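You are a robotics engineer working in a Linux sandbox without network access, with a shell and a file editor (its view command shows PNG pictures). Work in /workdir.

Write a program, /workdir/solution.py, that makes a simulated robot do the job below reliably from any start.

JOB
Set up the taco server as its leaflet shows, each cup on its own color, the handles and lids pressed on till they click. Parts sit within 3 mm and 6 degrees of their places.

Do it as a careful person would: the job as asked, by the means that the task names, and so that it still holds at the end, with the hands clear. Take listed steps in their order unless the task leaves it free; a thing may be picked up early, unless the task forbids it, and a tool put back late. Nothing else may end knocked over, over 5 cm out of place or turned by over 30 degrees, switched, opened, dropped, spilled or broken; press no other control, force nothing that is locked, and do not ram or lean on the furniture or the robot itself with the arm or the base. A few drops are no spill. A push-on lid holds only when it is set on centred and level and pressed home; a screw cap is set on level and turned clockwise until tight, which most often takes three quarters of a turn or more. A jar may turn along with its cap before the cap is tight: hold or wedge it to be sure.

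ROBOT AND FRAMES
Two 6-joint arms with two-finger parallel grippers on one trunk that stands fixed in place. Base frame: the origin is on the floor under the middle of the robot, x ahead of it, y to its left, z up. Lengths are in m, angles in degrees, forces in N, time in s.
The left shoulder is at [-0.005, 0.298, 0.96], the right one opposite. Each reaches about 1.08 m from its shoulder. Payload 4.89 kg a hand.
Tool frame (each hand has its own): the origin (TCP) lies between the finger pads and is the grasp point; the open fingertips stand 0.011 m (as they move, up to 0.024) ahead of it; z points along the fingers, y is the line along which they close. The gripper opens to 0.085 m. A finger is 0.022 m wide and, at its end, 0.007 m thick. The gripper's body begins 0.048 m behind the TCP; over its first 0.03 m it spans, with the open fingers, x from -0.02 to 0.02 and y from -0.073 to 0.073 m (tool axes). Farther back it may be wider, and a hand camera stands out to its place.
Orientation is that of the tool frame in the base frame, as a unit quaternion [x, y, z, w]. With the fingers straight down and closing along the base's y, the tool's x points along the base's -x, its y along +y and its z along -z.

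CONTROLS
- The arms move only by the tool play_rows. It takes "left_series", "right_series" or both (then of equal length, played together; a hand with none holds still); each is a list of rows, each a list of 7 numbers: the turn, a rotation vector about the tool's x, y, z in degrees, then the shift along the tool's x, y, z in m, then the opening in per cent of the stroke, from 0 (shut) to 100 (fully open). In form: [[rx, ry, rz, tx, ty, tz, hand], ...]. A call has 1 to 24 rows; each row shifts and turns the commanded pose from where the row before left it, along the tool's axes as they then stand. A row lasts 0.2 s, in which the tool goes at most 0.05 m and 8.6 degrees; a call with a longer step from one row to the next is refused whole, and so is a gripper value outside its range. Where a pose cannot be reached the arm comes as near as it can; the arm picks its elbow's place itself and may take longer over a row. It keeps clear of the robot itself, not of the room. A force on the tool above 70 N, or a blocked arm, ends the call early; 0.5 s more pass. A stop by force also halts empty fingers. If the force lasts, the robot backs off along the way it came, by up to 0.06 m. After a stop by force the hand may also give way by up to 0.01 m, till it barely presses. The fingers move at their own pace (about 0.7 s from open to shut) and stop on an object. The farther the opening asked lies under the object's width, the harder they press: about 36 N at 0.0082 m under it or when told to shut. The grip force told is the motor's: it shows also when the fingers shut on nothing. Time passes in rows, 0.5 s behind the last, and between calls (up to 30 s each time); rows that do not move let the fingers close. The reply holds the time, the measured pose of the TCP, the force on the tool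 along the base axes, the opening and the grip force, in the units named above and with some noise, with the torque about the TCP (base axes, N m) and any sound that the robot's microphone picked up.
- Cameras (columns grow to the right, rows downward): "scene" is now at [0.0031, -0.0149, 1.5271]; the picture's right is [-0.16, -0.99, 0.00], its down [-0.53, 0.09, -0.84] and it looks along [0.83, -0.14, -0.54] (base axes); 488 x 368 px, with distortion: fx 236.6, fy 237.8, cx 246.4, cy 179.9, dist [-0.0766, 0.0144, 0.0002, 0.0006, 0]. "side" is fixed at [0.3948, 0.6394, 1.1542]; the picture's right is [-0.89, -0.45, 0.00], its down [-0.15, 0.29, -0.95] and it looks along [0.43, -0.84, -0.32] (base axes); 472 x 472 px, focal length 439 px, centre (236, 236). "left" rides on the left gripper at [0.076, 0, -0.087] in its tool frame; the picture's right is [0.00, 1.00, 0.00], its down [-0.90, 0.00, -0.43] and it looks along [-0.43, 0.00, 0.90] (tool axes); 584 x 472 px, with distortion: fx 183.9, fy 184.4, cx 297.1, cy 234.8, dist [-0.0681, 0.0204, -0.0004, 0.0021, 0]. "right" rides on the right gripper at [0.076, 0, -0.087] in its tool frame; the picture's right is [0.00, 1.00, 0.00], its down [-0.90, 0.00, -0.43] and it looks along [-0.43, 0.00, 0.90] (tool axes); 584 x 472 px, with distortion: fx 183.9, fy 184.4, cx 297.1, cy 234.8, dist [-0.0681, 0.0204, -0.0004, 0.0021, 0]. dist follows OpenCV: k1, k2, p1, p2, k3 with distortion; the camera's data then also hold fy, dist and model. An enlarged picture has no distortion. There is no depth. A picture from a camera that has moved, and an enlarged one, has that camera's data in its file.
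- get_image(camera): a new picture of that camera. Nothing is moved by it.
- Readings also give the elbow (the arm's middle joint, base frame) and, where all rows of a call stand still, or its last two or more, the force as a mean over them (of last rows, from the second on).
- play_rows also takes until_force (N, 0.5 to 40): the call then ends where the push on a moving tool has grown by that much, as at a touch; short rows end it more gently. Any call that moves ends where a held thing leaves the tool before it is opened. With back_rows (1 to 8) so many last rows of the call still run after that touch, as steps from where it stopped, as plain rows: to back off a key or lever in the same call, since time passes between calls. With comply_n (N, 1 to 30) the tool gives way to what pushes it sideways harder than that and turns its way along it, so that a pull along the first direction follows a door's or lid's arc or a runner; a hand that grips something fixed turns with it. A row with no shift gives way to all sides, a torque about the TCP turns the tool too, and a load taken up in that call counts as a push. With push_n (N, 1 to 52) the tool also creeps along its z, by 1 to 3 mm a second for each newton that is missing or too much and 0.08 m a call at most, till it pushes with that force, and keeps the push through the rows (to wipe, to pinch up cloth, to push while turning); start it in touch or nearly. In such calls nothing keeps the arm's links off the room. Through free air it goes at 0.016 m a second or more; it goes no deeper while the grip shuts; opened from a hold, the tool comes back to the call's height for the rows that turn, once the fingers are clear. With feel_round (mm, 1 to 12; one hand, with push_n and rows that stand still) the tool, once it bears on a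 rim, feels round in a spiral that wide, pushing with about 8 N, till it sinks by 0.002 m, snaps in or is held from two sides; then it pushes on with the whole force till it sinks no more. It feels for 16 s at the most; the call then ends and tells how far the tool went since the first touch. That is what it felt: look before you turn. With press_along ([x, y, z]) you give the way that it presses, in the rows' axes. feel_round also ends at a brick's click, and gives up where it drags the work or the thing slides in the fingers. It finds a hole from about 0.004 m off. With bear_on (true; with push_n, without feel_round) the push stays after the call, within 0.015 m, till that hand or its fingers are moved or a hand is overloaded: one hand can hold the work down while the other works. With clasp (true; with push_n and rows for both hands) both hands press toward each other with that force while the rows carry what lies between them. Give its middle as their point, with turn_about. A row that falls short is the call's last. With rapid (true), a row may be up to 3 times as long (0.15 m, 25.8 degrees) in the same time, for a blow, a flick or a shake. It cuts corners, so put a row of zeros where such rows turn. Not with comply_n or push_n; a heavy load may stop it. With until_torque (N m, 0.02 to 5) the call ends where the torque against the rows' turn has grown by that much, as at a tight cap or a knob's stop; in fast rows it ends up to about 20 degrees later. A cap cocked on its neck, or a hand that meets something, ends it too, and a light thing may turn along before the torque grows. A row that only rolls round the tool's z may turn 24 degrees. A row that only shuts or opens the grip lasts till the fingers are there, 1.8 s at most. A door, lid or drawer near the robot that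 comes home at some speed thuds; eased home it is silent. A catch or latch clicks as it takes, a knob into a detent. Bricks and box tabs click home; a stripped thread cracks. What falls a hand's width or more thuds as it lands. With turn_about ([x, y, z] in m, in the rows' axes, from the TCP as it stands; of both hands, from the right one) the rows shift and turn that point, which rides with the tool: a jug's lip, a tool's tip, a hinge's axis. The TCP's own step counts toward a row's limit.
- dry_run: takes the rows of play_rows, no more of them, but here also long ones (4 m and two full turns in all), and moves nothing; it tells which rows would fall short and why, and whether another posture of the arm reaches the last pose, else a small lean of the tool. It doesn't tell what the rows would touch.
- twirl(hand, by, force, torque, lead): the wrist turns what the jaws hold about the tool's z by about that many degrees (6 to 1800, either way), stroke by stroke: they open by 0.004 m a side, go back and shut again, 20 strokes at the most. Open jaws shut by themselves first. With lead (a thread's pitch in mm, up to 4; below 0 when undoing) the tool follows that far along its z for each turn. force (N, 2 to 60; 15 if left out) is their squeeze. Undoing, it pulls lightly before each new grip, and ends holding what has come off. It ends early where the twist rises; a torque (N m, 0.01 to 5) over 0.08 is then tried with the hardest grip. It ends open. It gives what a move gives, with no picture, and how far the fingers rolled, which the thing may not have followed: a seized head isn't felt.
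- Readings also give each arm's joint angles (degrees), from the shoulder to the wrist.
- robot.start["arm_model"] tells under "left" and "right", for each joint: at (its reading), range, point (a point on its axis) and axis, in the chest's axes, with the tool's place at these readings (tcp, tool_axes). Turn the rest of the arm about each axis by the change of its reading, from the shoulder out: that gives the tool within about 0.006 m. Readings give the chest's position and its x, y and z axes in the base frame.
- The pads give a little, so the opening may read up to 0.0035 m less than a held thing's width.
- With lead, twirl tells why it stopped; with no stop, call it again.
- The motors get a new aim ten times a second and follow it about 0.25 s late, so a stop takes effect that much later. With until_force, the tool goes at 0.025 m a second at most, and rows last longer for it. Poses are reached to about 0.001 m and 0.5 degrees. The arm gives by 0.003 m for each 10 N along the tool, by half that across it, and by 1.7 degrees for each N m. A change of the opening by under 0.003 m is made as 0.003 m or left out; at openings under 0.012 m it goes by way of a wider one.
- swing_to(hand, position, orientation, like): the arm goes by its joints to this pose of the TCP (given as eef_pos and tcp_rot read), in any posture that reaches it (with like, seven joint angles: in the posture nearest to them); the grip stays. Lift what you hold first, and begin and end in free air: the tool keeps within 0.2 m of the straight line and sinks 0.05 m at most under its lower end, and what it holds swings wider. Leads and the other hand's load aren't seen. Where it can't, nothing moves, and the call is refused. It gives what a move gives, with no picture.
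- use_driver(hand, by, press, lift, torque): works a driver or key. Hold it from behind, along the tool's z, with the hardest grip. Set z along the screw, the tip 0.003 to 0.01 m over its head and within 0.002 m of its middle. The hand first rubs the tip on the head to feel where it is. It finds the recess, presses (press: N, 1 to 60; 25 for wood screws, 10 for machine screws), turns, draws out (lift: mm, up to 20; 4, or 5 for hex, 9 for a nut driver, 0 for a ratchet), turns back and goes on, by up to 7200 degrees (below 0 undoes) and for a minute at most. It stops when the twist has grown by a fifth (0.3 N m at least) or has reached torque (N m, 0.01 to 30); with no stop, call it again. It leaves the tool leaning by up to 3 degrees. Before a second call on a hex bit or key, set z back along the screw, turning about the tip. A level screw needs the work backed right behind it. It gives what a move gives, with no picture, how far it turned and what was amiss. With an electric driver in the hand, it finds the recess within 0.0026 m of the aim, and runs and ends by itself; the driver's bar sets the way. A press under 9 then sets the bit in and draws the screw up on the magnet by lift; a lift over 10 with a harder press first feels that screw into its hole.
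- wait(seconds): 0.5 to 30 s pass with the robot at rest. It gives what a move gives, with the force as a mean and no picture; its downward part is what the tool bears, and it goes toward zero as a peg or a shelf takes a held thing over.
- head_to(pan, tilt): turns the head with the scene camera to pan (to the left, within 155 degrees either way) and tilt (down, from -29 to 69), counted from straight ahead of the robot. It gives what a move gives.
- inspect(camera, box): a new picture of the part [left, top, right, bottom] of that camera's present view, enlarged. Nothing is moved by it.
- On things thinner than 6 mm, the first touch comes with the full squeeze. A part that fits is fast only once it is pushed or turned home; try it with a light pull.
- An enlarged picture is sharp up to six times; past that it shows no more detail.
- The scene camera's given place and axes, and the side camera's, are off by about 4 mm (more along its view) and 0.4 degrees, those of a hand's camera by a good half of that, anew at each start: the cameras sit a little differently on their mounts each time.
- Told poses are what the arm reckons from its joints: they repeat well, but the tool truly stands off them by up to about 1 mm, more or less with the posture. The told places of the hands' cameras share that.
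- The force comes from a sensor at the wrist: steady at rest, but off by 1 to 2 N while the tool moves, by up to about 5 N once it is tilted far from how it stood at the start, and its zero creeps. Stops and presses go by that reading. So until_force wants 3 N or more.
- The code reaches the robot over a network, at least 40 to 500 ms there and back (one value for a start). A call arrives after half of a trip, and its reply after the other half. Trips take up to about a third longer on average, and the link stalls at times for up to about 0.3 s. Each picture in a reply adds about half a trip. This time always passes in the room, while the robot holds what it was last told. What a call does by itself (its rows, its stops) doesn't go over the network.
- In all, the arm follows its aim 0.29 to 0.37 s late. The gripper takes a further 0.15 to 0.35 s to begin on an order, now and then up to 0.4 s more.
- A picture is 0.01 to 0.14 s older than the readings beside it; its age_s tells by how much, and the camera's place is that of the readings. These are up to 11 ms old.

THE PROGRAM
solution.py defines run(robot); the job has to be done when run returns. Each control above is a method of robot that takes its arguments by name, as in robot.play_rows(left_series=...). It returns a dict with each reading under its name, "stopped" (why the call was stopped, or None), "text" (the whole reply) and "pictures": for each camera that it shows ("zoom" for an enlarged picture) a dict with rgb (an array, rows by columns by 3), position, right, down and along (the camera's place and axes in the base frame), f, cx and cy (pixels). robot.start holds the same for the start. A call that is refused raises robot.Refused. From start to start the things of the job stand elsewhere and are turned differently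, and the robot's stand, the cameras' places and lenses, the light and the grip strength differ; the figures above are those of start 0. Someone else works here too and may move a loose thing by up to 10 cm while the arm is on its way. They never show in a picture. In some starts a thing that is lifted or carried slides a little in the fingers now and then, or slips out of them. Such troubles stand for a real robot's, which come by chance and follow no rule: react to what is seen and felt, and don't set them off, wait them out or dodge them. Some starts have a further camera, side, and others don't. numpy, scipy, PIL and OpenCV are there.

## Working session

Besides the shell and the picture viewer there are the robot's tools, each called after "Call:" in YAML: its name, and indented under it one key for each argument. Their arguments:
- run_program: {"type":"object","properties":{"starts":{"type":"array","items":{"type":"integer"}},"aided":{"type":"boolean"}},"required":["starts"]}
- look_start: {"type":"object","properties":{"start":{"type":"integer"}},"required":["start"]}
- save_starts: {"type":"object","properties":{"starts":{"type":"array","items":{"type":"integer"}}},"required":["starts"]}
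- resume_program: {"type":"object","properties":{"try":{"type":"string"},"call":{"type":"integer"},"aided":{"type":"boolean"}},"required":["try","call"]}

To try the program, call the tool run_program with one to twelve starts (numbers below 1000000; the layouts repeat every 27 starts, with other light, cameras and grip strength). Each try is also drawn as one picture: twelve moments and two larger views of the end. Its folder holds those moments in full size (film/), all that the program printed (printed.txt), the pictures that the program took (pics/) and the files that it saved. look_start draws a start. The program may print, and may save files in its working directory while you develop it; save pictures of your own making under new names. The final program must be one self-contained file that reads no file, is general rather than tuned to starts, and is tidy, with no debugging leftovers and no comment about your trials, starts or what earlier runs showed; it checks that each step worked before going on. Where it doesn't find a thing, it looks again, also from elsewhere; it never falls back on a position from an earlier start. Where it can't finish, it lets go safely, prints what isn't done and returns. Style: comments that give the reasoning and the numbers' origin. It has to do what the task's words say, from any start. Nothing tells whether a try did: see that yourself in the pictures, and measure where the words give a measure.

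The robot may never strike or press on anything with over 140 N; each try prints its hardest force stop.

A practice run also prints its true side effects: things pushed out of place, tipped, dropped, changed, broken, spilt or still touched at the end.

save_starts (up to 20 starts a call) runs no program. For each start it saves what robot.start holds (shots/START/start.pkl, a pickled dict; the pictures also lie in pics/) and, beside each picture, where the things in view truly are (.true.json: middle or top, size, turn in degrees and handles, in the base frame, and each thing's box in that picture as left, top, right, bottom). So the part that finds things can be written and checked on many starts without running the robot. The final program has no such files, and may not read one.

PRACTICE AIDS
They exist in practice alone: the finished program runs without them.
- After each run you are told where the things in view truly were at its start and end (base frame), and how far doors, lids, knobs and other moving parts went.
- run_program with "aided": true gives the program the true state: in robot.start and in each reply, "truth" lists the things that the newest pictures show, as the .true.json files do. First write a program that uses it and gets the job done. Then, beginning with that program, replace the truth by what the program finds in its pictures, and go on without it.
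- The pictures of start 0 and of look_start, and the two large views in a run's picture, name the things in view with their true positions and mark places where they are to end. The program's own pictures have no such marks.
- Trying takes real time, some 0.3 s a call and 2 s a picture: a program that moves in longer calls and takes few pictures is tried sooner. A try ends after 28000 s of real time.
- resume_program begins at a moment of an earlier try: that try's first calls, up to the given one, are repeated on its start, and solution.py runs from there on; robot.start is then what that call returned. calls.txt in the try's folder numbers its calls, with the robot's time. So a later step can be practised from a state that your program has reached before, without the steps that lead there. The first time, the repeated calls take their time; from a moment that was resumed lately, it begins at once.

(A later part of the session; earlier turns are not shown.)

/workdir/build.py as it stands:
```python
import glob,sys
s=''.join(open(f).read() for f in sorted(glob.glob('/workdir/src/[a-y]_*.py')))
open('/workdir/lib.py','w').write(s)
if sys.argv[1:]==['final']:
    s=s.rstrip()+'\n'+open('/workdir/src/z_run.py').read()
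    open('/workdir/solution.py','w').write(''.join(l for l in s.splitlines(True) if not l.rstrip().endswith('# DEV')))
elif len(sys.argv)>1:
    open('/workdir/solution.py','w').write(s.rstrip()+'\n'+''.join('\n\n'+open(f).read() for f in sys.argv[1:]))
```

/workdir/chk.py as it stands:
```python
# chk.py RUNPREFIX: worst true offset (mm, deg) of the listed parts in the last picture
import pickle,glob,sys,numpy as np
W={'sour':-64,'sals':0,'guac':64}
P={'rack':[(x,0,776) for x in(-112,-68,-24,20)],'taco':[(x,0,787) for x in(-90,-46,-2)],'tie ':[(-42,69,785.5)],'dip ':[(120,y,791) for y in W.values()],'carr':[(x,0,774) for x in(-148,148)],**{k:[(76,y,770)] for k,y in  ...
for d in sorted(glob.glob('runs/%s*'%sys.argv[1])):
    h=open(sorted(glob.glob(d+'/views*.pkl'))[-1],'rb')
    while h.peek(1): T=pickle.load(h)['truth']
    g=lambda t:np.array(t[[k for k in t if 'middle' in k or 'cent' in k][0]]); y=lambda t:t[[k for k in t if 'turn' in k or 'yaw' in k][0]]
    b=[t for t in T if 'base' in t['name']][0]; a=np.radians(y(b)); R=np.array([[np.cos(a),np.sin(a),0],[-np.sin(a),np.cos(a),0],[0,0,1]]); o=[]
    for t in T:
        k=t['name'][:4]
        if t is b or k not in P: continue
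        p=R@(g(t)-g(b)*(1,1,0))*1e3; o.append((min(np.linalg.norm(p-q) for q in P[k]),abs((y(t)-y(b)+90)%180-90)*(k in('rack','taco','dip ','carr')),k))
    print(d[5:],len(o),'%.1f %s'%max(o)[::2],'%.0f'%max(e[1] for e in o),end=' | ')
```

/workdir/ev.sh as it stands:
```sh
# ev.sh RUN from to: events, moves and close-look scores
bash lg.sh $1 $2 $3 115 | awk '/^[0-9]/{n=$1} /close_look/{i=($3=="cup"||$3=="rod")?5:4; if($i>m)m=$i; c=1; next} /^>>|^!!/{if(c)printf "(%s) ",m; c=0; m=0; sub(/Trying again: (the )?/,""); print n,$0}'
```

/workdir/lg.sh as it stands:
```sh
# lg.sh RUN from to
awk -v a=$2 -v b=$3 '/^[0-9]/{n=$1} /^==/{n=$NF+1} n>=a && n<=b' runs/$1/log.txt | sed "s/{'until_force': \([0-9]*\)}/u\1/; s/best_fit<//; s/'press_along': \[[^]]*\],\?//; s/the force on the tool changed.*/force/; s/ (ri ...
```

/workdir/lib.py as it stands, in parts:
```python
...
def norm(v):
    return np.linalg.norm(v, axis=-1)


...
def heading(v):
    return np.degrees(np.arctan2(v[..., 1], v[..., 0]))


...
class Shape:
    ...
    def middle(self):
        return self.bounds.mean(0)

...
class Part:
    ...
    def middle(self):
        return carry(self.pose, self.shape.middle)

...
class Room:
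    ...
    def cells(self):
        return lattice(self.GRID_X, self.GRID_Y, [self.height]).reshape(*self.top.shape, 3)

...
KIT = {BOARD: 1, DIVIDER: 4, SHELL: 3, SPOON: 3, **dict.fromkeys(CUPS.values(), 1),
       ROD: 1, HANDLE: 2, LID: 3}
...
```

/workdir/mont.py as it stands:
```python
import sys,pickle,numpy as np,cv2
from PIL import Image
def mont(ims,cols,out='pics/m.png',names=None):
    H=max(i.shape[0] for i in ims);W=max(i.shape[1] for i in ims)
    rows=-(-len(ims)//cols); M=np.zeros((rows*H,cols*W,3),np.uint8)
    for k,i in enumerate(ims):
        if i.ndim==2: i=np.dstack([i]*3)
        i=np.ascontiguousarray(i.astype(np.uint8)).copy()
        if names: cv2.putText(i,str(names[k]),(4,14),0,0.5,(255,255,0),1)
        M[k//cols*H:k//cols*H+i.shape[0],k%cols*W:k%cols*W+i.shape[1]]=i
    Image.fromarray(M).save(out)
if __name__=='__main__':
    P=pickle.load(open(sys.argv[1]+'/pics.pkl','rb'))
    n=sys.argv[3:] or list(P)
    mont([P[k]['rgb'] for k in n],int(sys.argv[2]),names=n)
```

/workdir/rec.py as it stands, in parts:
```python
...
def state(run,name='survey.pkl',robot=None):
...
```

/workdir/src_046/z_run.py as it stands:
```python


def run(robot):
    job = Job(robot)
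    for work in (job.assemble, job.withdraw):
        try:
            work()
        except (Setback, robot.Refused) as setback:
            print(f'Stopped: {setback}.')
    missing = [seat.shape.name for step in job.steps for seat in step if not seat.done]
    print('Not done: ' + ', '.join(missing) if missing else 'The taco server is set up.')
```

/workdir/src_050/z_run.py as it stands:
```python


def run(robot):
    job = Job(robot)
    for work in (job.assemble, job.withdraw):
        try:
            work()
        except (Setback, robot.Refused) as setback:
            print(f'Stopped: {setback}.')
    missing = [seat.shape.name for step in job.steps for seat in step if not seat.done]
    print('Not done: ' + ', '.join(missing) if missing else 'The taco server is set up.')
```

View /tmp/o.png

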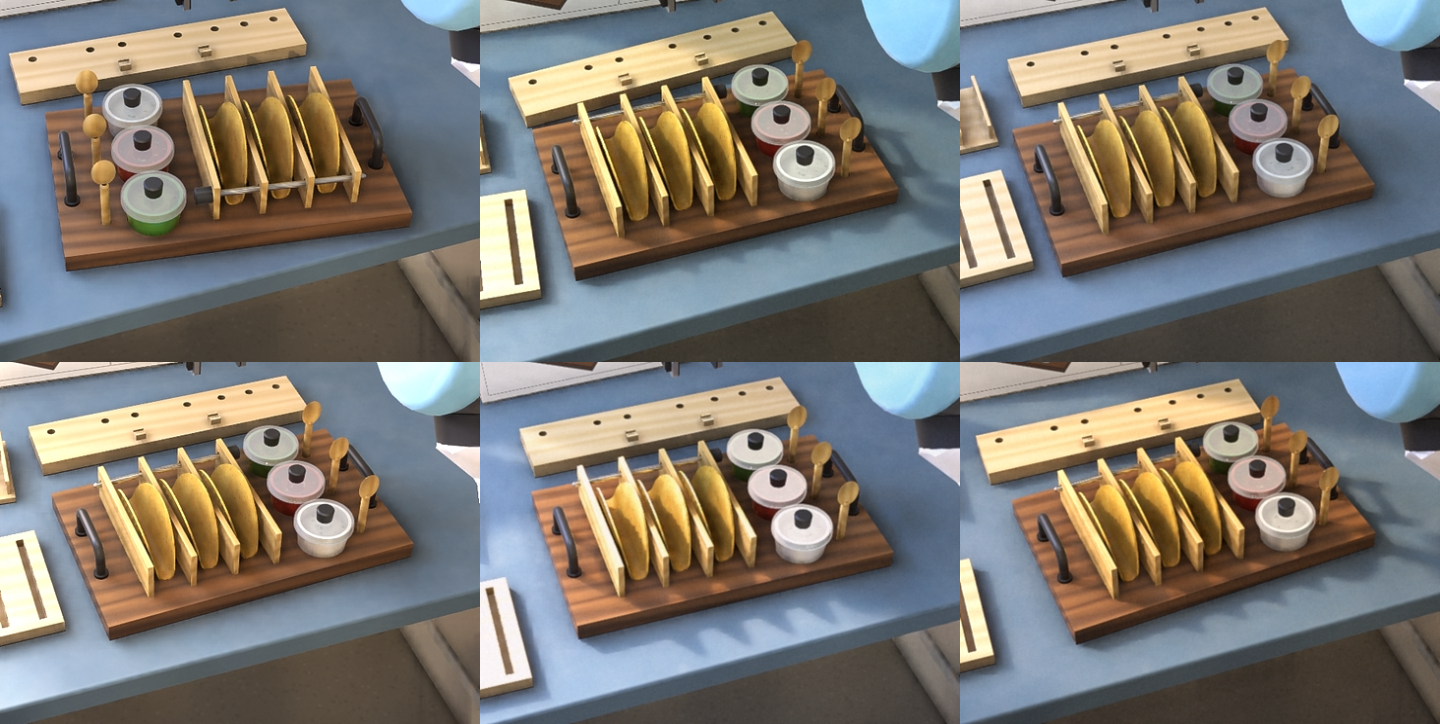

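Call:
run_program:
  starts: [22,25,26,47,48,50]
  aided: true

```text
start 22: the program ran to its end; ended at 1158 s after 556 calls; force stops 0; side effects: none; picture: runs/053_start22/film.png
truly, at the start (base frame, m): taco server base middle [0.746, -0.31, 0.75], turned -91.0 degrees; rack divider middle [0.725, 0.002, 0.77], turned -90.0 degrees; rack divider middle [0.725, -0.034, 0.77], turned -90.0 degrees; rack divider middle [0.726, -0.07, 0.77], turned -90.0 degrees; rack divider middle [0.726, -0.106, 0.77], turned -90.0 degrees; taco shell middle [0.784, 0.056, 0.767], turned 92.0 degrees; taco shell middle [0.892, -0.055, 0.775], turned -90.0 degrees; taco shell middle [0.892, -0.109, 0.775], turned -90.0 degrees; tie rod middle [0.908, -0.34, 0.766], turned -180.0 degrees; guacamole cup middle [0.687, -0.632, 0.759], turned -132.0 degrees; dip spoon middle [0.948, -0.4, 0.79], turned -90.0 degrees; salsa cup middle [0.831, -0.558, 0.759], turned -86.0 degrees; dip spoon middle [0.948, -0.435, 0.79], turned -90.0 degrees; sour cream cup middle [0.696, -0.541, 0.759], turned 94.0 degrees; dip spoon middle [0.948, -0.47, 0.79], turned -90.0 degrees; carrying handle middle [0.959, -0.535, 0.747], turned -112.0 degrees
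truly, at the end (base frame, m): taco server base middle [0.743, -0.311, 0.75], turned -89.0 degrees; rack divider middle [0.743, -0.33, 0.776], turned -89.0 degrees; rack divider middle [0.742, -0.287, 0.776], turned -89.0 degrees; rack divider middle [0.741, -0.242, 0.776], turned -89.0 degrees; rack divider middle [0.741, -0.199, 0.776], turned -89.0 degrees; taco shell middle [0.741, -0.264, 0.787], turned 91.0 degrees; taco shell middle [0.74, -0.221, 0.787], turned -89.0 degrees; taco shell middle [0.742, -0.308, 0.787], turned -89.0 degrees; tie rod middle [0.811, -0.267, 0.785], turned -179.0 degrees; guacamole cup middle [0.809, -0.386, 0.77], turned -140.0 degrees; dip spoon middle [0.681, -0.432, 0.791], turned -89.0 degrees; salsa cup middle [0.745, -0.386, 0.77], turned -72.0 degrees; dip spoon middle [0.745, -0.43, 0.791], turned -89.0 degrees; sour cream cup middle [0.68, -0.387, 0.77], turned 110.0 degrees; dip spoon middle [0.808, -0.43, 0.791], turned -89.0 degrees; carrying handle middle [0.745, -0.459, 0.774], turned -89.0 degrees
182 handle did not come along. | 409 spoon did not come along. | 556 ALL DONE |

start 25: the program ran to its end; ended at 824 s after 442 calls; force stops 0; side effects: none; picture: runs/053_start25/film.png
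truly, at the start (base frame, m): taco server base middle [0.755, -0.316, 0.75], turned -89.0 degrees; rack divider middle [0.68, 0.023, 0.77], turned -92.0 degrees; rack divider middle [0.679, -0.013, 0.77], turned -92.0 degrees; rack divider middle [0.678, -0.049, 0.77], turned -92.0 degrees; rack divider middle [0.676, -0.085, 0.77], turned -92.0 degrees; taco shell middle [0.869, 0.05, 0.775], turned -96.0 degrees; taco shell middle [0.863, -0.004, 0.775], turned -96.0 degrees; taco shell middle [0.857, -0.057, 0.775], turned -96.0 degrees; tie rod middle [0.908, -0.34, 0.766], turned -180.0 degrees; guacamole cup middle [0.903, -0.761, 0.759], turned 11.0 degrees; dip spoon middle [0.948, -0.4, 0.79], turned -90.0 degrees; salsa cup middle [1.01, -0.661, 0.759], turned 51.0 degrees; dip spoon middle [0.948, -0.435, 0.79], turned -90.0 degrees; sour cream cup middle [0.861, -0.546, 0.759], turned 96.0 degrees; dip spoon middle [0.948, -0.47, 0.79], turned -90.0 degrees; carrying handle middle [0.992, -0.162, 0.747], turned -175.0 degrees
truly, at the end (base frame, m): taco server base middle [0.755, -0.316, 0.75], turned -89.0 degrees; rack divider middle [0.756, -0.335, 0.776], turned -89.0 degrees; rack divider middle [0.755, -0.292, 0.776], turned -89.0 degrees; rack divider middle [0.754, -0.248, 0.776], turned -89.0 degrees; rack divider middle [0.753, -0.204, 0.776], turned -89.0 degrees; taco shell middle [0.753, -0.225, 0.787], turned -89.0 degrees; taco shell middle [0.755, -0.313, 0.787], turned -89.0 degrees; taco shell middle [0.754, -0.269, 0.787], turned -89.0 degrees; tie rod middle [0.823, -0.272, 0.785], turned 1.0 degrees; guacamole cup middle [0.821, -0.39, 0.77], turned 96.0 degrees; dip spoon middle [0.694, -0.437, 0.791], turned -89.0 degrees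; salsa cup middle [0.757, -0.392, 0.77], turned 68.0 degrees; dip spoon middle [0.758, -0.436, 0.791], turned -89.0 degrees; sour cream cup middle [0.694, -0.393, 0.77], turned 109.0 degrees; dip spoon middle [0.822, -0.435, 0.791], turned -89.0 degrees; carrying handle middle [0.752, -0.168, 0.774], turned 91.0 degrees
118 tie rod needs another grip. | 442 ALL DONE |

start 26: the program ran to its end; ended at 1008 s after 509 calls; force stops 0; side effects: none; picture: runs/053_start26/film.png
truly, at the start (base frame, m): taco server base middle [0.755, -0.284, 0.75], turned -86.0 degrees; rack divider middle [0.707, 0.067, 0.77], turned -91.0 degrees; rack divider middle [0.706, 0.031, 0.77], turned -91.0 degrees; rack divider middle [0.706, -0.005, 0.77], turned -91.0 degrees; rack divider middle [0.705, -0.041, 0.77], turned -91.0 degrees; taco shell middle [0.907, 0.079, 0.775], turned -91.0 degrees; taco shell middle [0.895, 0.024, 0.775], turned -91.0 degrees; taco shell middle [0.904, -0.029, 0.775], turned -91.0 degrees; tie rod middle [0.903, -0.273, 0.766], turned -179.0 degrees; guacamole cup middle [0.642, -0.54, 0.759], turned -104.0 degrees; dip spoon middle [0.944, -0.333, 0.79], turned -89.0 degrees; salsa cup middle [0.941, -0.504, 0.759], turned 68.0 degrees; dip spoon middle [0.944, -0.368, 0.79], turned -89.0 degrees; sour cream cup middle [0.73, -0.51, 0.759], turned -73.0 degrees; dip spoon middle [0.945, -0.403, 0.79], turned -89.0 degrees; carrying handle middle [0.942, -0.158, 0.771], turned 1.0 degrees
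truly, at the end (base frame, m): taco server base middle [0.746, -0.287, 0.75], turned -86.0 degrees; rack divider middle [0.748, -0.307, 0.776], turned -85.0 degrees; rack divider middle [0.745, -0.263, 0.776], turned -85.0 degrees; rack divider middle [0.741, -0.219, 0.776], turned -85.0 degrees; rack divider middle [0.738, -0.175, 0.776], turned -86.0 degrees; taco shell middle [0.746, -0.285, 0.787], turned -86.0 degrees; taco shell middle [0.739, -0.196, 0.787], turned -86.0 degrees; taco shell middle [0.743, -0.241, 0.787], turned -85.0 degrees; tie rod middle [0.812, -0.24, 0.785], turned -175.0 degrees; guacamole cup middle [0.817, -0.359, 0.77], turned -118.0 degrees; dip spoon middle [0.693, -0.411, 0.791], turned -86.0 degrees; salsa cup middle [0.753, -0.363, 0.77], turned 74.0 degrees; dip spoon middle [0.756, -0.407, 0.791], turned -85.0 degrees; sour cream cup middle [0.689, -0.367, 0.77], turned -62.0 degrees; dip spoon middle [0.819, -0.402, 0.791], turned -85.0 degrees; carrying handle middle [0.735, -0.14, 0.774], turned -86.0 degrees
194 handle does not sit right. | 281 jaws missed lid. | 509 ALL DONE |

start 47: the program ran to its end; ended at 993 s after 467 calls; force stops 0; side effects: none; picture: runs/053_start47/film.png
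truly, at the start (base frame, m): taco server base middle [0.717, -0.319, 0.75], turned 82.0 degrees; rack divider middle [0.701, 0.034, 0.77], turned -97.0 degrees; rack divider middle [0.696, -0.002, 0.77], turned -97.0 degrees; rack divider middle [0.691, -0.037, 0.77], turned -97.0 degrees; rack divider middle [0.687, -0.073, 0.77], turned -97.0 degrees; taco shell middle [0.881, 0.047, 0.775], turned -71.0 degrees; taco shell middle [0.898, -0.004, 0.775], turned -71.0 degrees; taco shell middle [0.915, -0.055, 0.775], turned -71.0 degrees; tie rod middle [0.884, -0.329, 0.766], turned 177.0 degrees; guacamole cup middle [0.736, -0.561, 0.759], turned 179.0 degrees; dip spoon middle [0.921, -0.391, 0.79], turned -93.0 degrees; salsa cup middle [0.835, -0.693, 0.759], turned -19.0 degrees; dip spoon middle [0.92, -0.426, 0.79], turned -93.0 degrees; sour cream cup middle [0.84, -0.549, 0.759], turned 29.0 degrees; dip spoon middle [0.918, -0.46, 0.79], turned -93.0 degrees; carrying handle middle [0.929, -0.216, 0.771], turned -3.0 degrees
truly, at the end (base frame, m): taco server base middle [0.715, -0.322, 0.75], turned 82.0 degrees; rack divider middle [0.699, -0.433, 0.776], turned 82.0 degrees; rack divider middle [0.705, -0.39, 0.776], turned 82.0 degrees; rack divider middle [0.711, -0.346, 0.776], turned 82.0 degrees; rack divider middle [0.717, -0.303, 0.776], turned 82.0 degrees; taco shell middle [0.702, -0.412, 0.787], turned -98.0 degrees; taco shell middle [0.715, -0.325, 0.787], turned -98.0 degrees; taco shell middle [0.708, -0.368, 0.787], turned -98.0 degrees; tie rod middle [0.641, -0.354, 0.785], turned -8.0 degrees; guacamole cup middle [0.663, -0.238, 0.77], turned -138.0 degrees; dip spoon middle [0.795, -0.213, 0.791], turned 82.0 degrees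; salsa cup middle [0.725, -0.247, 0.77], turned 57.0 degrees; dip spoon middle [0.731, -0.203, 0.791], turned 82.0 degrees; sour cream cup middle [0.79, -0.256, 0.77], turned 47.0 degrees; dip spoon middle [0.669, -0.195, 0.791], turned 82.0 degrees; carrying handle middle [0.694, -0.469, 0.774], turned -98.0 degrees
467 ALL DONE |

start 48: the program ran to its end; ended at 816 s after 445 calls; force stops 0; side effects: none; picture: runs/053_start48/film.png
truly, at the start (base frame, m): taco server base middle [0.753, -0.273, 0.75], turned -91.0 degrees; rack divider middle [0.725, 0.043, 0.77], turned -96.0 degrees; rack divider middle [0.721, 0.007, 0.77], turned -96.0 degrees; rack divider middle [0.717, -0.029, 0.77], turned -96.0 degrees; rack divider middle [0.713, -0.065, 0.77], turned -96.0 degrees; taco shell middle [0.937, 0.104, 0.767], turned 42.0 degrees; taco shell middle [0.881, 0.011, 0.775], turned -93.0 degrees; taco shell middle [0.878, -0.043, 0.775], turned -93.0 degrees; tie rod middle [0.906, -0.28, 0.766], turned -176.0 degrees; guacamole cup middle [0.794, -0.516, 0.759], turned 101.0 degrees; dip spoon middle [0.951, -0.337, 0.79], turned -86.0 degrees; salsa cup middle [0.917, -0.494, 0.759], turned -119.0 degrees; dip spoon middle [0.953, -0.372, 0.79], turned -86.0 degrees; sour cream cup middle [0.813, -0.651, 0.759], turned -16.0 degrees; dip spoon middle [0.955, -0.406, 0.79], turned -86.0 degrees; carrying handle middle [0.939, -0.162, 0.771], turned 4.0 degrees
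truly, at the end (base frame, m): taco server base middle [0.753, -0.273, 0.75], turned -91.0 degrees; rack divider middle [0.753, -0.293, 0.776], turned -91.0 degrees; rack divider middle [0.754, -0.249, 0.776], turned -91.0 degrees; rack divider middle [0.755, -0.205, 0.776], turned -91.0 degrees; rack divider middle [0.755, -0.161, 0.776], turned -91.0 degrees; taco shell middle [0.754, -0.183, 0.787], turned 89.0 degrees; taco shell middle [0.753, -0.271, 0.787], turned -91.0 degrees; taco shell middle [0.754, -0.226, 0.787], turned -91.0 degrees; tie rod middle [0.823, -0.232, 0.785], turned -1.0 degrees; guacamole cup middle [0.817, -0.35, 0.77], turned 147.0 degrees; dip spoon middle [0.815, -0.394, 0.791], turned -90.0 degrees; salsa cup middle [0.753, -0.349, 0.77], turned -106.0 degrees; dip spoon middle [0.752, -0.393, 0.791], turned -91.0 degrees; sour cream cup middle [0.688, -0.347, 0.77], turned 35.0 degrees; dip spoon middle [0.688, -0.392, 0.791], turned -91.0 degrees; carrying handle middle [0.756, -0.125, 0.774], turned -91.0 degrees
445 ALL DONE |

start 50: the program ran to its end; ended at 941 s after 448 calls; force stops 0; side effects: none; picture: runs/053_start50/film.png
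truly, at the start (base frame, m): taco server base middle [0.76, -0.368, 0.75], turned -95.0 degrees; rack divider middle [0.74, -0.01, 0.77], turned -99.0 degrees; rack divider middle [0.735, -0.045, 0.77], turned -99.0 degrees; rack divider middle [0.729, -0.081, 0.77], turned -99.0 degrees; rack divider middle [0.724, -0.117, 0.77], turned -99.0 degrees; taco shell middle [0.922, 0.023, 0.767], turned -87.0 degrees; taco shell middle [0.892, -0.105, 0.775], turned -90.0 degrees; taco shell middle [0.892, -0.159, 0.775], turned -90.0 degrees; tie rod middle [0.908, -0.39, 0.766], turned -180.0 degrees; guacamole cup middle [0.692, -0.783, 0.759], turned -130.0 degrees; dip spoon middle [0.948, -0.45, 0.79], turned -90.0 degrees; salsa cup middle [0.96, -0.648, 0.759], turned 84.0 degrees; dip spoon middle [0.948, -0.485, 0.79], turned -90.0 degrees; sour cream cup middle [0.841, -0.744, 0.759], turned 124.0 degrees; dip spoon middle [0.948, -0.52, 0.79], turned -90.0 degrees; carrying handle middle [0.999, -0.221, 0.765], turned 162.0 degrees
truly, at the end (base frame, m): taco server base middle [0.759, -0.368, 0.75], turned -95.0 degrees; rack divider middle [0.765, -0.3, 0.776], turned -95.0 degrees; rack divider middle [0.761, -0.344, 0.776], turned -95.0 degrees; rack divider middle [0.757, -0.388, 0.776], turned -95.0 degrees; rack divider middle [0.769, -0.256, 0.776], turned -95.0 degrees; taco shell middle [0.766, -0.278, 0.787], turned -95.0 degrees; taco shell middle [0.759, -0.365, 0.787], turned -95.0 degrees; taco shell middle [0.763, -0.323, 0.787], turned -95.0 degrees; tie rod middle [0.831, -0.332, 0.785], turned 175.0 degrees; guacamole cup middle [0.817, -0.449, 0.77], turned -69.0 degrees; dip spoon middle [0.813, -0.494, 0.791], turned -95.0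 degrees; salsa cup middle [0.753, -0.444, 0.77], turned 95.0 degrees; dip spoon middle [0.749, -0.488, 0.791], turned -95.0 degrees; sour cream cup middle [0.69, -0.439, 0.77], turned 134.0 degrees; dip spoon middle [0.685, -0.482, 0.791], turned -95.0 degrees; carrying handle middle [0.772, -0.221, 0.774], turned 85.0 degrees
448 ALL DONE |
```

```bash
cd /workdir; python3 chk.py 053; echo; bash ev.sh 053_start26 135 330 | cut -c1-130; bash lg.sh 053_start26 178 196 | grep -v "fit base"| cut -c1-150;  bash lg.sh 053_start26 274 283 | cut -c1-150
```

```text
053_start22 15 1.6 taco 0 | 053_start25 15 1.7 sour 0 | 053_start26 15 2.5 dip  1 | 053_start47 15 1.1 rack 0 | 053_start48 15 1.3 guac 1 | 053_start50 15 1.6 sour 0 | 
143 >> handle tilt 0 at [ .943 -.158 .772] seat(r w10 t8>8 c4) 0s
167 >> handle tilt 94 at [ .995 -.35 .747] table(r w10 t15>15 c58) 8s
177 >> handle tilt 94 at [ .679 -.679 .748] seat(r w10 t51>43 c137) 0s
192 !! handle does not sit right.
(.79) 224 >> white cup tilt 0 at [ .73 -.509 .76 ] seat(r w54 t0>0 c0) 1s
239 >> red cup tilt 0 at [ .941 -.504 .76 ] seat(r w54 t0>0 c0) 1s
254 >> green cup tilt 0 at [ .642 -.539 .76 ] seat(r w54 t0>0 c1) 1s
272 >> lid tilt 0 at [ .866 -.664 .751] seat(r w18 t22>22 c16) 2s
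281 !! jaws missed the lid.
(.83) 302 >> lid tilt 0 at [ .935 -.593 .751] seat(r w18 t0>0 c1) 2s
323 >> lid tilt 0 at [ 1.002 -.618 .751] seat(r w18 t22>22 c16) 1s
178 r 11 3.2 [.6179, -.663, .7975] F [-3.2, -3.2, .1] w .0255 .2 
 fit handle look .73 [59] [ .3 .7 .3 .1 0. -.1]
 fit handle look .76 [59] [ .1 1. .5 .5 .5 -.4]
180 r 4 25.6 [.6176, -.6638, .7976] F [-3.3, -3.6, .1] w .0216 .1 
181 r 4 25.6 u10 [.6442, -.6913, .7656] F [-3.4, -3.5, .2] w .0216 .1 
182 r 1 .0 [.6441, -.6913, .7656] F [-3.6, -3.7, .2] w .0099 34.1 
183 r 5 .0 [.6446, -.6906, .7902] F [-2.6, -3.7, -1.0] w .0099 33.4 
184 r 24 .0 [.7868, -.4232, .8418] F [-2.6, -2.9, .3] w .0099 33.6 
185 r 5 .0 [.7934, -.4102, .8118] F [-3.2, -3.0, .5] w .0099 33.5 
 fit handle sight .77 [37, 0] [ .2 .2 -.1 0. .1 0. ]
 fit handle sight .75 [36, 0] [ .3 .2 -2.3 .3 .7 -.2]
188 r 2 .0 [.7951, -.4097, .8046] F [-3.1, -3.2, .0] w .0099 33.5 
189 r 7 .0 u6 [.795, -.4097, .7983] F [-2.8, -2.6, .6] w .0099 33.9 stopped in row 5: force
190 r 5 .0 {'push_n': 14, 'feel_round': 3} [.7891, -.4131, .7863] F [-2.9, -3.1, 2.0] w .0099 33.5 stopped in row 5: it sank and bears again, or is he
 to go -1.6
191 r 1 25.6 [.7891, -.4131, .7864] F [-3.0, -3.1, .5] w .0216 .1 
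192 r 7 25.6 [.7873, -.378, .8217] F [-3.3, -3.4, .1] w .0216 .0 
 fit handle is_home .40 [45, 0] [-.5 .5 -.1 -0. -.1 0. ]
 fit handle is_home .46 [47, 0] [ .3 4.4 -2. -.2 -.3 .9]
 misfit handle [ 1.3 -6.4 -.9] 3.3
 misfit handle [ 1.3 -6.4 -.9] 3.3
!! Trying again: the handle does not sit right.
195 r 21 25.6 [.7836, -.5083, .9116] F [1.8, .4, -.4] w .0216 .0 
== lid 274
>> lid tilt 0 at [ .866 -.664 .751] seat(r w18 t22>22 c16) 2s
 misfit lid [0. 0. 0.] .0
275 r 18 39.3 [.8494, -.6477, .823] F [-1.0, -1.4, .4] w .0329 .0 
 fit lid look .93 [59] [-.1 -.1 0. -0. -0. -0. ]
 fit lid look .93 [59] [-.1 -.1 0. -0. -0. -0. ]
277 r 4 34.6 [.8495, -.6476, .8232] F [-.9, -1.1, .6] w .0288 .1 
278 r 4 34.6 u10 [.8618, -.6611, .7772] F [-.6, -1.1, .7] w .0288 .2 
279 r 1 8.8 [.8618, -.6611, .7771] F [-.6, -.9, .7] w .008 .0 
280 r 1 34.6 [.8618, -.6611, .7771] F [-.4, -1.0, .8] w .0288 .1 
281 r 6 34.6 [.8486, -.6484, .8231] F [-.2, -1.6, -.4] w .0292 .1 
!! Trying again: the jaws missed the lid.
282 r 24 34.6 [.6801, -.2526, .9113] F [.9, -.8, -.4] w .0292 .1 
283 r 21 34.6 [.8432, -.6365, .911] F [-.2, -.6, -.1] w .0288 .1 
```

```bash
cd /workdir; python3 - <<'E'
import glob,re,numpy as np,collections
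S=collections.defaultdict(list)
for f in sorted(glob.glob('runs/04[789]*/log.txt')+glob.glob('runs/053*/log.txt')):
    if '169' in f: continue
    L=open(f).read().split('fit base align')[-1]
    for m in re.finditer(r'misfit (.*) \[(.*)\] (\S+)',L):
        S[m[1]].append((np.linalg.norm(np.array(m[2].split(),float)),float(m[3])))
for k,v in S.items():
    v=np.array(v); print(k,len(v),np.percentile(v[:,0],[50,90,100]).round(1),np.percentile(v[:,1],[50,90,100]))
E
bash lg.sh 053_start25 114 124 | cut -c1-140 | grep -v "fit base\|is_home\|misfit"
```

```text
divider 92 [0.3 0.5 0.6] [0.3 0.7 1.1]
tie rod 23 [1.  1.3 1.4] [0.2 0.3 0.4]
handle 46 [0.2 0.4 0.5] [0.  0.1 0.1]
lid 69 [0.5 0.9 1. ] [0.  0.1 0.1]
spoon 69 [0.9 1.1 1.3] [0.6 0.7 2.5]
shell 69 [0.6 1.  1.4] [0.3 0.5 0.7]
114 r 10 21.1 [.8077, -.3185, .9413] F [.9, -.2, -.9] w .0178 .1 
== tie rod 116
>> tie rod tilt 1 at [ .909 -.341 .767] seat(r w6 t36>36 c44) 0s
117 r 20 25.8 [.9091, -.3533, .8296] F [-3.2, -.7, .6] w .022 .1 
 fit tie rod look .70 [54] [-.5 -.2 -.1 -0. 0. .2]
 fit tie rod look .70 [55] [-.6 .1 -0. 0. 0. -1.4]
!! Trying again: the tie rod needs another grip.
119 r 18 25.8 [.8072, -.3183, .9417] F [.2, .4, -1.0] w .022 .1 
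== tie rod 121
>> tie rod tilt 1 at [ .909 -.34 .767] seat(r w6 t36>37 c60) 0s
122 r 20 25.8 [.9, -.3524, .829] F [-3.2, -.9, .7] w .022 .1 
 fit tie rod look .72 [52] [-.3 .1 -0. 0. 0. -0. ]
 fit tie rod look .73 [52] [-.3 .1 -0. -0. 0. -0. ]
124 r 4 21.1 [.9, -.3524, .8292] F [-3.3, -.9, .5] w .0178 .0 
```

```bash
cd /workdir; python3 build.py; cat > t96.py <<'E'
from rec import *
import os,re
W=[]
for d in sorted(glob.glob('runs/0[3-5]*')):
    js=sorted(glob.glob(d+'/job*.pkl'),key=lambda f:int(re.findall(r'job(\d+)',f)[0]))
    if int(d[5:8])<38 or not js or int(re.findall(r'job(\d+)',js[0])[0])>60: continue
    job=state(d[5:],os.path.basename(js[0])); r=job.room
    (p,n),(q,m)=r.walls
    own=r.strange&(r.cells[...,1]<r.base.middle[1]+.33)
    cnt=collections.Counter(p.shape for p in r.parts) if (collections:=__import__('collections')) else 0
    W.append([(p-[.8,0,0])@n,heading(n),(q-[0,-.5,0])@m,r.front[0,3],heading(r.front[:3,0]),r.height*1e3,own.sum()])
    miss=[s.name for s,c in KIT.items() if cnt[s]!=c]
    if own.sum()>2500 or miss: print(d,own.sum(),r.cells[own].min(0)[:2],r.cells[own].max(0)[:2],miss)
np.set_printoptions(precision=3)
print(len(W));print(np.percentile(W,[0,10,50,90,100],axis=0))
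E
python3 t96.py | tail -22
```

```text
47
[[ -0.873  88.493  -1.29    0.581  -0.262 738.935   0.   ]
 [ -0.864  90.     -1.286   0.581  -0.154 739.488   0.   ]
 [ -0.816  90.     -1.28    0.582  -0.07  740.135  99.   ]
 [ -0.812  90.294  -1.272   0.583   0.011 740.642 269.8  ]
 [ -0.764  90.833  -1.254   0.583   0.11  741.457 646.   ]]
```

```bash
cd /workdir; python3 build.py dev_log.py dev_job.py
df -h . | tail -1
```

```text
/dev/vda        252G   26G   56G  32% /
```

Call:
run_program:
  starts: [192,193,194,195,197,198]
  aided: true

```text
start 192: the program ran to its end; ended at 836 s after 441 calls; force stops 0; side effects: none; picture: runs/054_start192/film.png
truly, at the start (base frame, m): taco server base middle [0.737, -0.317, 0.75], turned -94.0 degrees; rack divider middle [0.72, -0.006, 0.77], turned -90.0 degrees; rack divider middle [0.72, -0.042, 0.77], turned -90.0 degrees; rack divider middle [0.72, -0.078, 0.77], turned -90.0 degrees; rack divider middle [0.72, -0.114, 0.77], turned -90.0 degrees; taco shell middle [0.748, 0.064, 0.767], turned 89.0 degrees; taco shell middle [0.922, -0.033, 0.775], turned -97.0 degrees; taco shell middle [0.916, -0.086, 0.775], turned -97.0 degrees; tie rod middle [0.916, -0.332, 0.766], turned 174.0 degrees; guacamole cup middle [0.67, -0.714, 0.759], turned 102.0 degrees; dip spoon middle [0.95, -0.396, 0.79], turned -96.0 degrees; salsa cup middle [0.954, -0.533, 0.759], turned -174.0 degrees; dip spoon middle [0.946, -0.43, 0.79], turned -96.0 degrees; sour cream cup middle [0.792, -0.646, 0.759], turned -7.0 degrees; dip spoon middle [0.942, -0.465, 0.79], turned -96.0 degrees; carrying handle middle [0.968, -0.222, 0.771], turned -6.0 degrees
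truly, at the end (base frame, m): taco server base middle [0.737, -0.317, 0.75], turned -94.0 degrees; rack divider middle [0.736, -0.337, 0.776], turned -94.0 degrees; rack divider middle [0.739, -0.294, 0.776], turned -94.0 degrees; rack divider middle [0.742, -0.249, 0.776], turned -94.0 degrees; rack divider middle [0.745, -0.206, 0.776], turned -94.0 degrees; taco shell middle [0.74, -0.272, 0.787], turned 86.0 degrees; taco shell middle [0.744, -0.228, 0.787], turned -94.0 degrees; taco shell middle [0.737, -0.315, 0.787], turned -94.0 degrees; tie rod middle [0.809, -0.28, 0.785], turned -4.0 degrees; guacamole cup middle [0.797, -0.398, 0.77], turned 160.0 degrees; dip spoon middle [0.665, -0.433, 0.791], turned -94.0 degrees; salsa cup middle [0.733, -0.393, 0.77], turned -164.0 degrees; dip spoon middle [0.729, -0.437, 0.791], turned -94.0 degrees; sour cream cup middle [0.669, -0.389, 0.77], turned 9.0 degrees; dip spoon middle [0.793, -0.442, 0.791], turned -94.0 degrees; carrying handle middle [0.747, -0.17, 0.774], turned -94.0 degrees
441 ALL DONE |

start 193: the program ran to its end; ended at 1170 s after 527 calls; force stops 0; side effects: none; picture: runs/054_start193/film.png
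truly, at the start (base frame, m): taco server base middle [0.733, -0.266, 0.75], turned -87.0 degrees; rack divider middle [0.706, 0.071, 0.77], turned -75.0 degrees; rack divider middle [0.716, 0.037, 0.77], turned -75.0 degrees; rack divider middle [0.725, 0.002, 0.77], turned -75.0 degrees; rack divider middle [0.734, -0.033, 0.77], turned -75.0 degrees; taco shell middle [0.911, 0.072, 0.775], turned -92.0 degrees; taco shell middle [0.909, 0.018, 0.775], turned -92.0 degrees; taco shell middle [0.906, -0.036, 0.775], turned -92.0 degrees; tie rod middle [0.891, -0.297, 0.766], turned 179.0 degrees; guacamole cup middle [0.725, -0.569, 0.759], turned 124.0 degrees; dip spoon middle [0.93, -0.357, 0.79], turned -91.0 degrees; salsa cup middle [0.93, -0.527, 0.759], turned -121.0 degrees; dip spoon middle [0.929, -0.392, 0.79], turned -91.0 degrees; sour cream cup middle [0.821, -0.487, 0.759], turned 11.0 degrees; dip spoon middle [0.928, -0.427, 0.79], turned -91.0 degrees; carrying handle middle [0.933, -0.182, 0.771], turned -1.0 degrees
truly, at the end (base frame, m): taco server base middle [0.731, -0.269, 0.75], turned -88.0 degrees; rack divider middle [0.732, -0.289, 0.776], turned -88.0 degrees; rack divider middle [0.73, -0.245, 0.776], turned -88.0 degrees; rack divider middle [0.728, -0.201, 0.776], turned -88.0 degrees; rack divider middle [0.726, -0.157, 0.776], turned -88.0 degrees; taco shell middle [0.727, -0.178, 0.787], turned -87.0 degrees; taco shell middle [0.731, -0.266, 0.787], turned -88.0 degrees; taco shell middle [0.729, -0.222, 0.787], turned -87.0 degrees; tie rod middle [0.798, -0.224, 0.785], turned 2.0 degrees; guacamole cup middle [0.798, -0.342, 0.77], turned 174.0 degrees; dip spoon middle [0.672, -0.391, 0.791], turned -88.0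 degrees; salsa cup middle [0.735, -0.345, 0.77], turned -111.0 degrees; dip spoon middle [0.736, -0.389, 0.791], turned -88.0 degrees; sour cream cup middle [0.67, -0.348, 0.77], turned 22.0 degrees; dip spoon middle [0.799, -0.387, 0.791], turned -88.0 degrees; carrying handle middle [0.725, -0.121, 0.774], turned -88.0 degrees
126 held thing left tool. | 152 tie rod needs another grip. | 181 held thing left tool. | 527 ALL DONE |

start 194: the program ran to its end; ended at 844 s after 466 calls; force stops 0; side effects: none; picture: runs/054_start194/film.png
truly, at the start (base frame, m): taco server base middle [0.737, -0.327, 0.75], turned -99.0 degrees; rack divider middle [0.691, 0.017, 0.77], turned -86.0 degrees; rack divider middle [0.693, -0.019, 0.77], turned -86.0 degrees; rack divider middle [0.696, -0.055, 0.77], turned -86.0 degrees; rack divider middle [0.698, -0.091, 0.77], turned -86.0 degrees; taco shell middle [0.924, 0.036, 0.775], turned -91.0 degrees; taco shell middle [0.923, -0.018, 0.775], turned -91.0 degrees; taco shell middle [0.922, -0.072, 0.775], turned -91.0 degrees; tie rod middle [0.894, -0.342, 0.766], turned -179.0 degrees; guacamole cup middle [0.932, -0.577, 0.759], turned -94.0 degrees; dip spoon middle [0.936, -0.401, 0.79], turned -89.0 degrees; salsa cup middle [0.655, -0.576, 0.759], turned 145.0 degrees; dip spoon middle [0.937, -0.436, 0.79], turned -89.0 degrees; sour cream cup middle [0.755, -0.582, 0.759], turned -57.0 degrees; dip spoon middle [0.937, -0.471, 0.79], turned -89.0 degrees; carrying handle middle [0.932, -0.226, 0.771], turned 1.0 degrees
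truly, at the end (base frame, m): taco server base middle [0.731, -0.328, 0.75], turned -99.0 degrees; rack divider middle [0.728, -0.347, 0.776], turned -99.0 degrees; rack divider middle [0.735, -0.304, 0.776], turned -99.0 degrees; rack divider middle [0.742, -0.26, 0.776], turned -99.0 degrees; rack divider middle [0.748, -0.217, 0.776], turned -99.0 degrees; taco shell middle [0.744, -0.238, 0.787], turned -98.0 degrees; taco shell middle [0.732, -0.325, 0.787], turned -98.0 degrees; taco shell middle [0.739, -0.282, 0.787], turned -98.0 degrees; tie rod middle [0.806, -0.296, 0.785], turned -9.0 degrees; guacamole cup middle [0.784, -0.412, 0.77], turned -57.0 degrees; dip spoon middle [0.777, -0.456, 0.791], turned -98.0 degrees; salsa cup middle [0.72, -0.403, 0.77], turned 156.0 degrees; dip spoon middle [0.714, -0.446, 0.791], turned -98.0 degrees; sour cream cup middle [0.657, -0.393, 0.77], turned -50.0 degrees; dip spoon middle [0.65, -0.437, 0.791], turned -99.0 degrees; carrying handle middle [0.754, -0.181, 0.774], turned -99.0 degrees
159 handle does not sit right. | 466 ALL DONE |

start 195: the program ran to its end; ended at 1044 s after 457 calls; force stops 0; side effects: none; picture: runs/054_start195/film.png
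truly, at the start (base frame, m): taco server base middle [0.741, -0.327, 0.75], turned -94.0 degrees; rack divider middle [0.667, -0.001, 0.77], turned -83.0 degrees; rack divider middle [0.671, -0.036, 0.77], turned -83.0 degrees; rack divider middle [0.675, -0.072, 0.77], turned -83.0 degrees; rack divider middle [0.68, -0.108, 0.77], turned -83.0 degrees; taco shell middle [0.839, 0.002, 0.775], turned -60.0 degrees; taco shell middle [0.931, 0.082, 0.767], turned -89.0 degrees; taco shell middle [0.893, -0.091, 0.775], turned -60.0 degrees; tie rod middle [0.888, -0.332, 0.766], turned -179.0 degrees; guacamole cup middle [0.645, -0.589, 0.759], turned -171.0 degrees; dip spoon middle [0.929, -0.392, 0.79], turned -89.0 degrees; salsa cup middle [0.986, -0.553, 0.759], turned -151.0 degrees; dip spoon middle [0.929, -0.427, 0.79], turned -89.0 degrees; sour cream cup middle [0.747, -0.558, 0.759], turned 82.0 degrees; dip spoon middle [0.93, -0.462, 0.79], turned -89.0 degrees; carrying handle middle [0.926, -0.217, 0.771], turned 1.0 degrees
truly, at the end (base frame, m): taco server base middle [0.742, -0.327, 0.75], turned -94.0 degrees; rack divider middle [0.741, -0.346, 0.776], turned -94.0 degrees; rack divider middle [0.744, -0.303, 0.776], turned -94.0 degrees; rack divider middle [0.747, -0.259, 0.776], turned -94.0 degrees; rack divider middle [0.75, -0.215, 0.776], turned -94.0 degrees; taco shell middle [0.744, -0.281, 0.787], turned -94.0 degrees; taco shell middle [0.749, -0.237, 0.787], turned -94.0 degrees; taco shell middle [0.742, -0.324, 0.787], turned -94.0 degrees; tie rod middle [0.814, -0.289, 0.785], turned -4.0 degrees; guacamole cup middle [0.801, -0.407, 0.77], turned -125.0 degrees; dip spoon middle [0.67, -0.442, 0.791], turned -94.0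 degrees; salsa cup middle [0.736, -0.403, 0.77], turned -148.0 degrees; dip spoon middle [0.733, -0.447, 0.791], turned -94.0 degrees; sour cream cup middle [0.672, -0.398, 0.77], turned 89.0 degrees; dip spoon middle [0.797, -0.451, 0.791], turned -94.0 degrees; carrying handle middle [0.753, -0.179, 0.774], turned -94.0 degrees
457 ALL DONE |

start 197: the program ran to its end; ended at 925 s after 507 calls; force stops 0; side effects: none; picture: runs/054_start197/film.png
truly, at the start (base frame, m): taco server base middle [0.728, -0.337, 0.75], turned -95.0 degrees; rack divider middle [0.685, 0.024, 0.77], turned -91.0 degrees; rack divider middle [0.684, -0.012, 0.77], turned -91.0 degrees; rack divider middle [0.683, -0.048, 0.77], turned -91.0 degrees; rack divider middle [0.683, -0.084, 0.77], turned -91.0 degrees; taco shell middle [0.908, 0.079, 0.767], turned -81.0 degrees; taco shell middle [0.879, -0.047, 0.775], turned -85.0 degrees; taco shell middle [0.884, -0.101, 0.775], turned -85.0 degrees; tie rod middle [0.911, -0.354, 0.766], turned 172.0 degrees; guacamole cup middle [0.824, -0.58, 0.759], turned 142.0 degrees; dip spoon middle [0.942, -0.419, 0.79], turned -99.0 degrees; salsa cup middle [0.982, -0.597, 0.759], turned 178.0 degrees; dip spoon middle [0.937, -0.454, 0.79], turned -99.0 degrees; sour cream cup middle [0.668, -0.674, 0.759], turned -163.0 degrees; dip spoon middle [0.932, -0.489, 0.79], turned -99.0 degrees; carrying handle middle [0.926, -0.159, 0.765], turned -91.0 degrees
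truly, at the end (base frame, m): taco server base middle [0.728, -0.337, 0.75], turned -95.0 degrees; rack divider middle [0.727, -0.357, 0.776], turned -95.0 degrees; rack divider middle [0.73, -0.313, 0.776], turned -95.0 degrees; rack divider middle [0.734, -0.269, 0.776], turned -95.0 degrees; rack divider middle [0.737, -0.225, 0.776], turned -95.0 degrees; taco shell middle [0.736, -0.248, 0.787], turned -95.0 degrees; taco shell middle [0.728, -0.335, 0.787], turned -94.0 degrees; taco shell middle [0.732, -0.291, 0.787], turned -95.0 degrees; tie rod middle [0.8, -0.301, 0.785], turned -5.0 degrees; guacamole cup middle [0.786, -0.419, 0.77], turned 118.0 degrees; dip spoon middle [0.654, -0.452, 0.791], turned -96.0 degrees; salsa cup middle [0.722, -0.413, 0.77], turned 177.0 degrees; dip spoon middle [0.718, -0.457, 0.791], turned -95.0 degrees; sour cream cup middle [0.658, -0.408, 0.77], turned -144.0 degrees; dip spoon middle [0.782, -0.463, 0.791], turned -95.0 degrees; carrying handle middle [0.741, -0.19, 0.774], turned -95.0 degrees
89 divider did not come along. | 332 spoon did not come along. | 507 ALL DONE |

start 198: the program ran to its end; ended at 916 s after 481 calls; force stops 0; side effects: none; picture: runs/054_start198/film.png
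truly, at the start (base frame, m): taco server base middle [0.743, -0.318, 0.75], turned -94.0 degrees; rack divider middle [0.738, 0.008, 0.77], turned -107.0 degrees; rack divider middle [0.728, -0.027, 0.77], turned -107.0 degrees; rack divider middle [0.718, -0.061, 0.77], turned -107.0 degrees; rack divider middle [0.707, -0.096, 0.77], turned -107.0 degrees; taco shell middle [0.944, 0.079, 0.767], turned -41.0 degrees; taco shell middle [0.892, -0.055, 0.775], turned -90.0 degrees; taco shell middle [0.892, -0.109, 0.775], turned -90.0 degrees; tie rod middle [0.929, -0.346, 0.766], turned -179.0 degrees; guacamole cup middle [0.691, -0.67, 0.759], turned -34.0 degrees; dip spoon middle [0.971, -0.405, 0.79], turned -89.0 degrees; salsa cup middle [0.917, -0.576, 0.759], turned -72.0 degrees; dip spoon middle [0.972, -0.44, 0.79], turned -89.0 degrees; sour cream cup middle [0.803, -0.64, 0.759], turned -177.0 degrees; dip spoon middle [0.973, -0.475, 0.79], turned -89.0 degrees; carrying handle middle [0.894, -0.187, 0.747], turned 168.0 degrees
truly, at the end (base frame, m): taco server base middle [0.733, -0.318, 0.75], turned -96.0 degrees; rack divider middle [0.731, -0.338, 0.776], turned -96.0 degrees; rack divider middle [0.736, -0.294, 0.776], turned -96.0 degrees; rack divider middle [0.74, -0.251, 0.776], turned -96.0 degrees; rack divider middle [0.745, -0.207, 0.776], turned -96.0 degrees; taco shell middle [0.743, -0.229, 0.787], turned 84.0 degrees; taco shell middle [0.733, -0.316, 0.787], turned -96.0 degrees; taco shell middle [0.738, -0.273, 0.787], turned -96.0 degrees; tie rod middle [0.806, -0.284, 0.785], turned -6.0 degrees; guacamole cup middle [0.788, -0.4, 0.77], turned 22.0 degrees; dip spoon middle [0.72, -0.438, 0.791], turned -96.0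 degrees; salsa cup middle [0.725, -0.394, 0.77], turned -58.0 degrees; dip spoon middle [0.657, -0.431, 0.791], turned -96.0 degrees; sour cream cup middle [0.661, -0.388, 0.77], turned -167.0 degrees; dip spoon middle [0.784, -0.445, 0.791], turned -96.0 degrees; carrying handle middle [0.717, -0.465, 0.774], turned -96.0 degrees
481 ALL DONE |
```

```bash
cd /workdir; python3 chk.py 054; echo; bash lg.sh 054_start194 143 160 | cut -c1-150; cat t81.py
```

```text
054_start192 15 1.6 guac 0 | 054_start193 15 1.4 taco 1 | 054_start194 15 2.0 guac 1 | 054_start195 15 1.2 taco 0 | 054_start197 15 1.1 dip  1 | 054_start198 15 1.2 sour 0 | 
== handle 143
>> handle tilt 0 at [ .933 -.226 .772] seat(r w10 t7>8 c4) 0s
 misfit handle [-0. -0. 0.] .0
144 r 20 3.2 [.9245, -.2258, .8567] F [.3, -.5, .0] w .0259 .0 
 fit handle look .92 [41] [-.5 -0. -0. -0. -0. .1]
 fit handle look .93 [41] [-.5 -0. -0. -.3 -.1 .1]
146 r 4 25.6 [.9245, -.2258, .8568] F [.2, -.7, .3] w .0219 .1 
147 r 4 25.6 u10 [.9303, -.2255, .8077] F [-.2, -.2, .2] w .0219 .0 
148 r 1 .0 [.9303, -.2255, .8076] F [-.2, -.4, .4] w .0097 33.0 
149 r 5 .0 [.9305, -.2256, .8327] F [.1, -.3, -.5] w .0097 33.0 
150 r 21 .0 [.7564, -.179, .8333] F [-.4, -.1, .9] w .0097 33.0 
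 fit base views_on_base .67 [88] [-.2 -.1 -.1 0. -0. -0. ]
 fit base views_on_base .67 [88] [-.2 -.2 -.1 0. -0. -0. ]
 fit base align<views_on_base .63 [198] [ .3 -.1 -.1 -0. -0. 0. ]
 fit handle sight .75 [25, 28] [-.3 .1 -0. 0. -0. -0. ]
 fit handle sight .79 [25, 28] [-.1 .6 -.3 .4 -.1 -.2]
153 r 2 .0 [.7564, -.1789, .8268] F [-.2, -.1, .8] w .0097 32.7 
154 r 7 .0 u6 [.7566, -.1789, .8195] F [-2.0, -.7, 2.0] w .0097 33.2 stopped in row 5: force
155 r 5 .0 {'push_n': 14, 'feel_round': 3} [.7548, -.1799, .8077] F [-1.6, 2.7, 5.7] w .0097 33.4 [-1.48, -.61, 7.79]
 to go -2.0
156 r 1 25.6 [.7547, -.18, .8078] F [-.9, .1, .0] w .0213 .0 
157 r 7 25.6 [.7562, -.1737, .8532] F [-.6, -.8, 1.0] w .0213 .1 
 fit base views_on_base .65 [147] [ .4 -1.3 -0. -0. -0. .2]
 fit base views_on_base .71 [147] [ .3 -1.1 -0. 0. -0. .4]
 fit base align<views_on_base .59 [195] [ .2 -.2 -.1 -0. -0. 0. ]
 fit handle is_home .64 [33, 44] [-1.1 .1 .1 -0. -0. .1]
 fit handle is_home .65 [33, 44] [-1.2 .7 .9 -0. 0. .2]
 misfit handle [ .8 -1.8 -1.9] 1.2
 misfit handle [ .8 -1.8 -1.9] 1.2
!! Trying again: the handle does not sit right.
160 r 10 25.6 [.7851, -.2533, .9125] F [1.0, -1.8, -1.0] w .0213 .0 
# t81.py RUN names from to: truth changes
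import pickle,glob,sys
last={}
for f in sorted(glob.glob('runs/%s/views*.pkl'%sys.argv[1])):
    with open(f,'rb') as h:
        while 1:
            try: v=pickle.load(h)
            except EOFError: break
            if v['truth'] and int(sys.argv[3])<=v['n']<=int(sys.argv[4]):
                s=[]
                for t in v['truth']:
                    if t['name'].startswith(tuple(sys.argv[2].split(','))):
                        k=[k for k in t if 'middle' in k or 'cent' in k][0]; key=(t['name'][:5],tuple(round(x,3) for x in t[k]))
                        if not any(a[0]==key[0] and max(abs(p-q) for p,q in zip(a[1],key[1]))<.0015 for a in last): s.append(key)
                        last[key]=1
                if s: print(v['n'],s)
```

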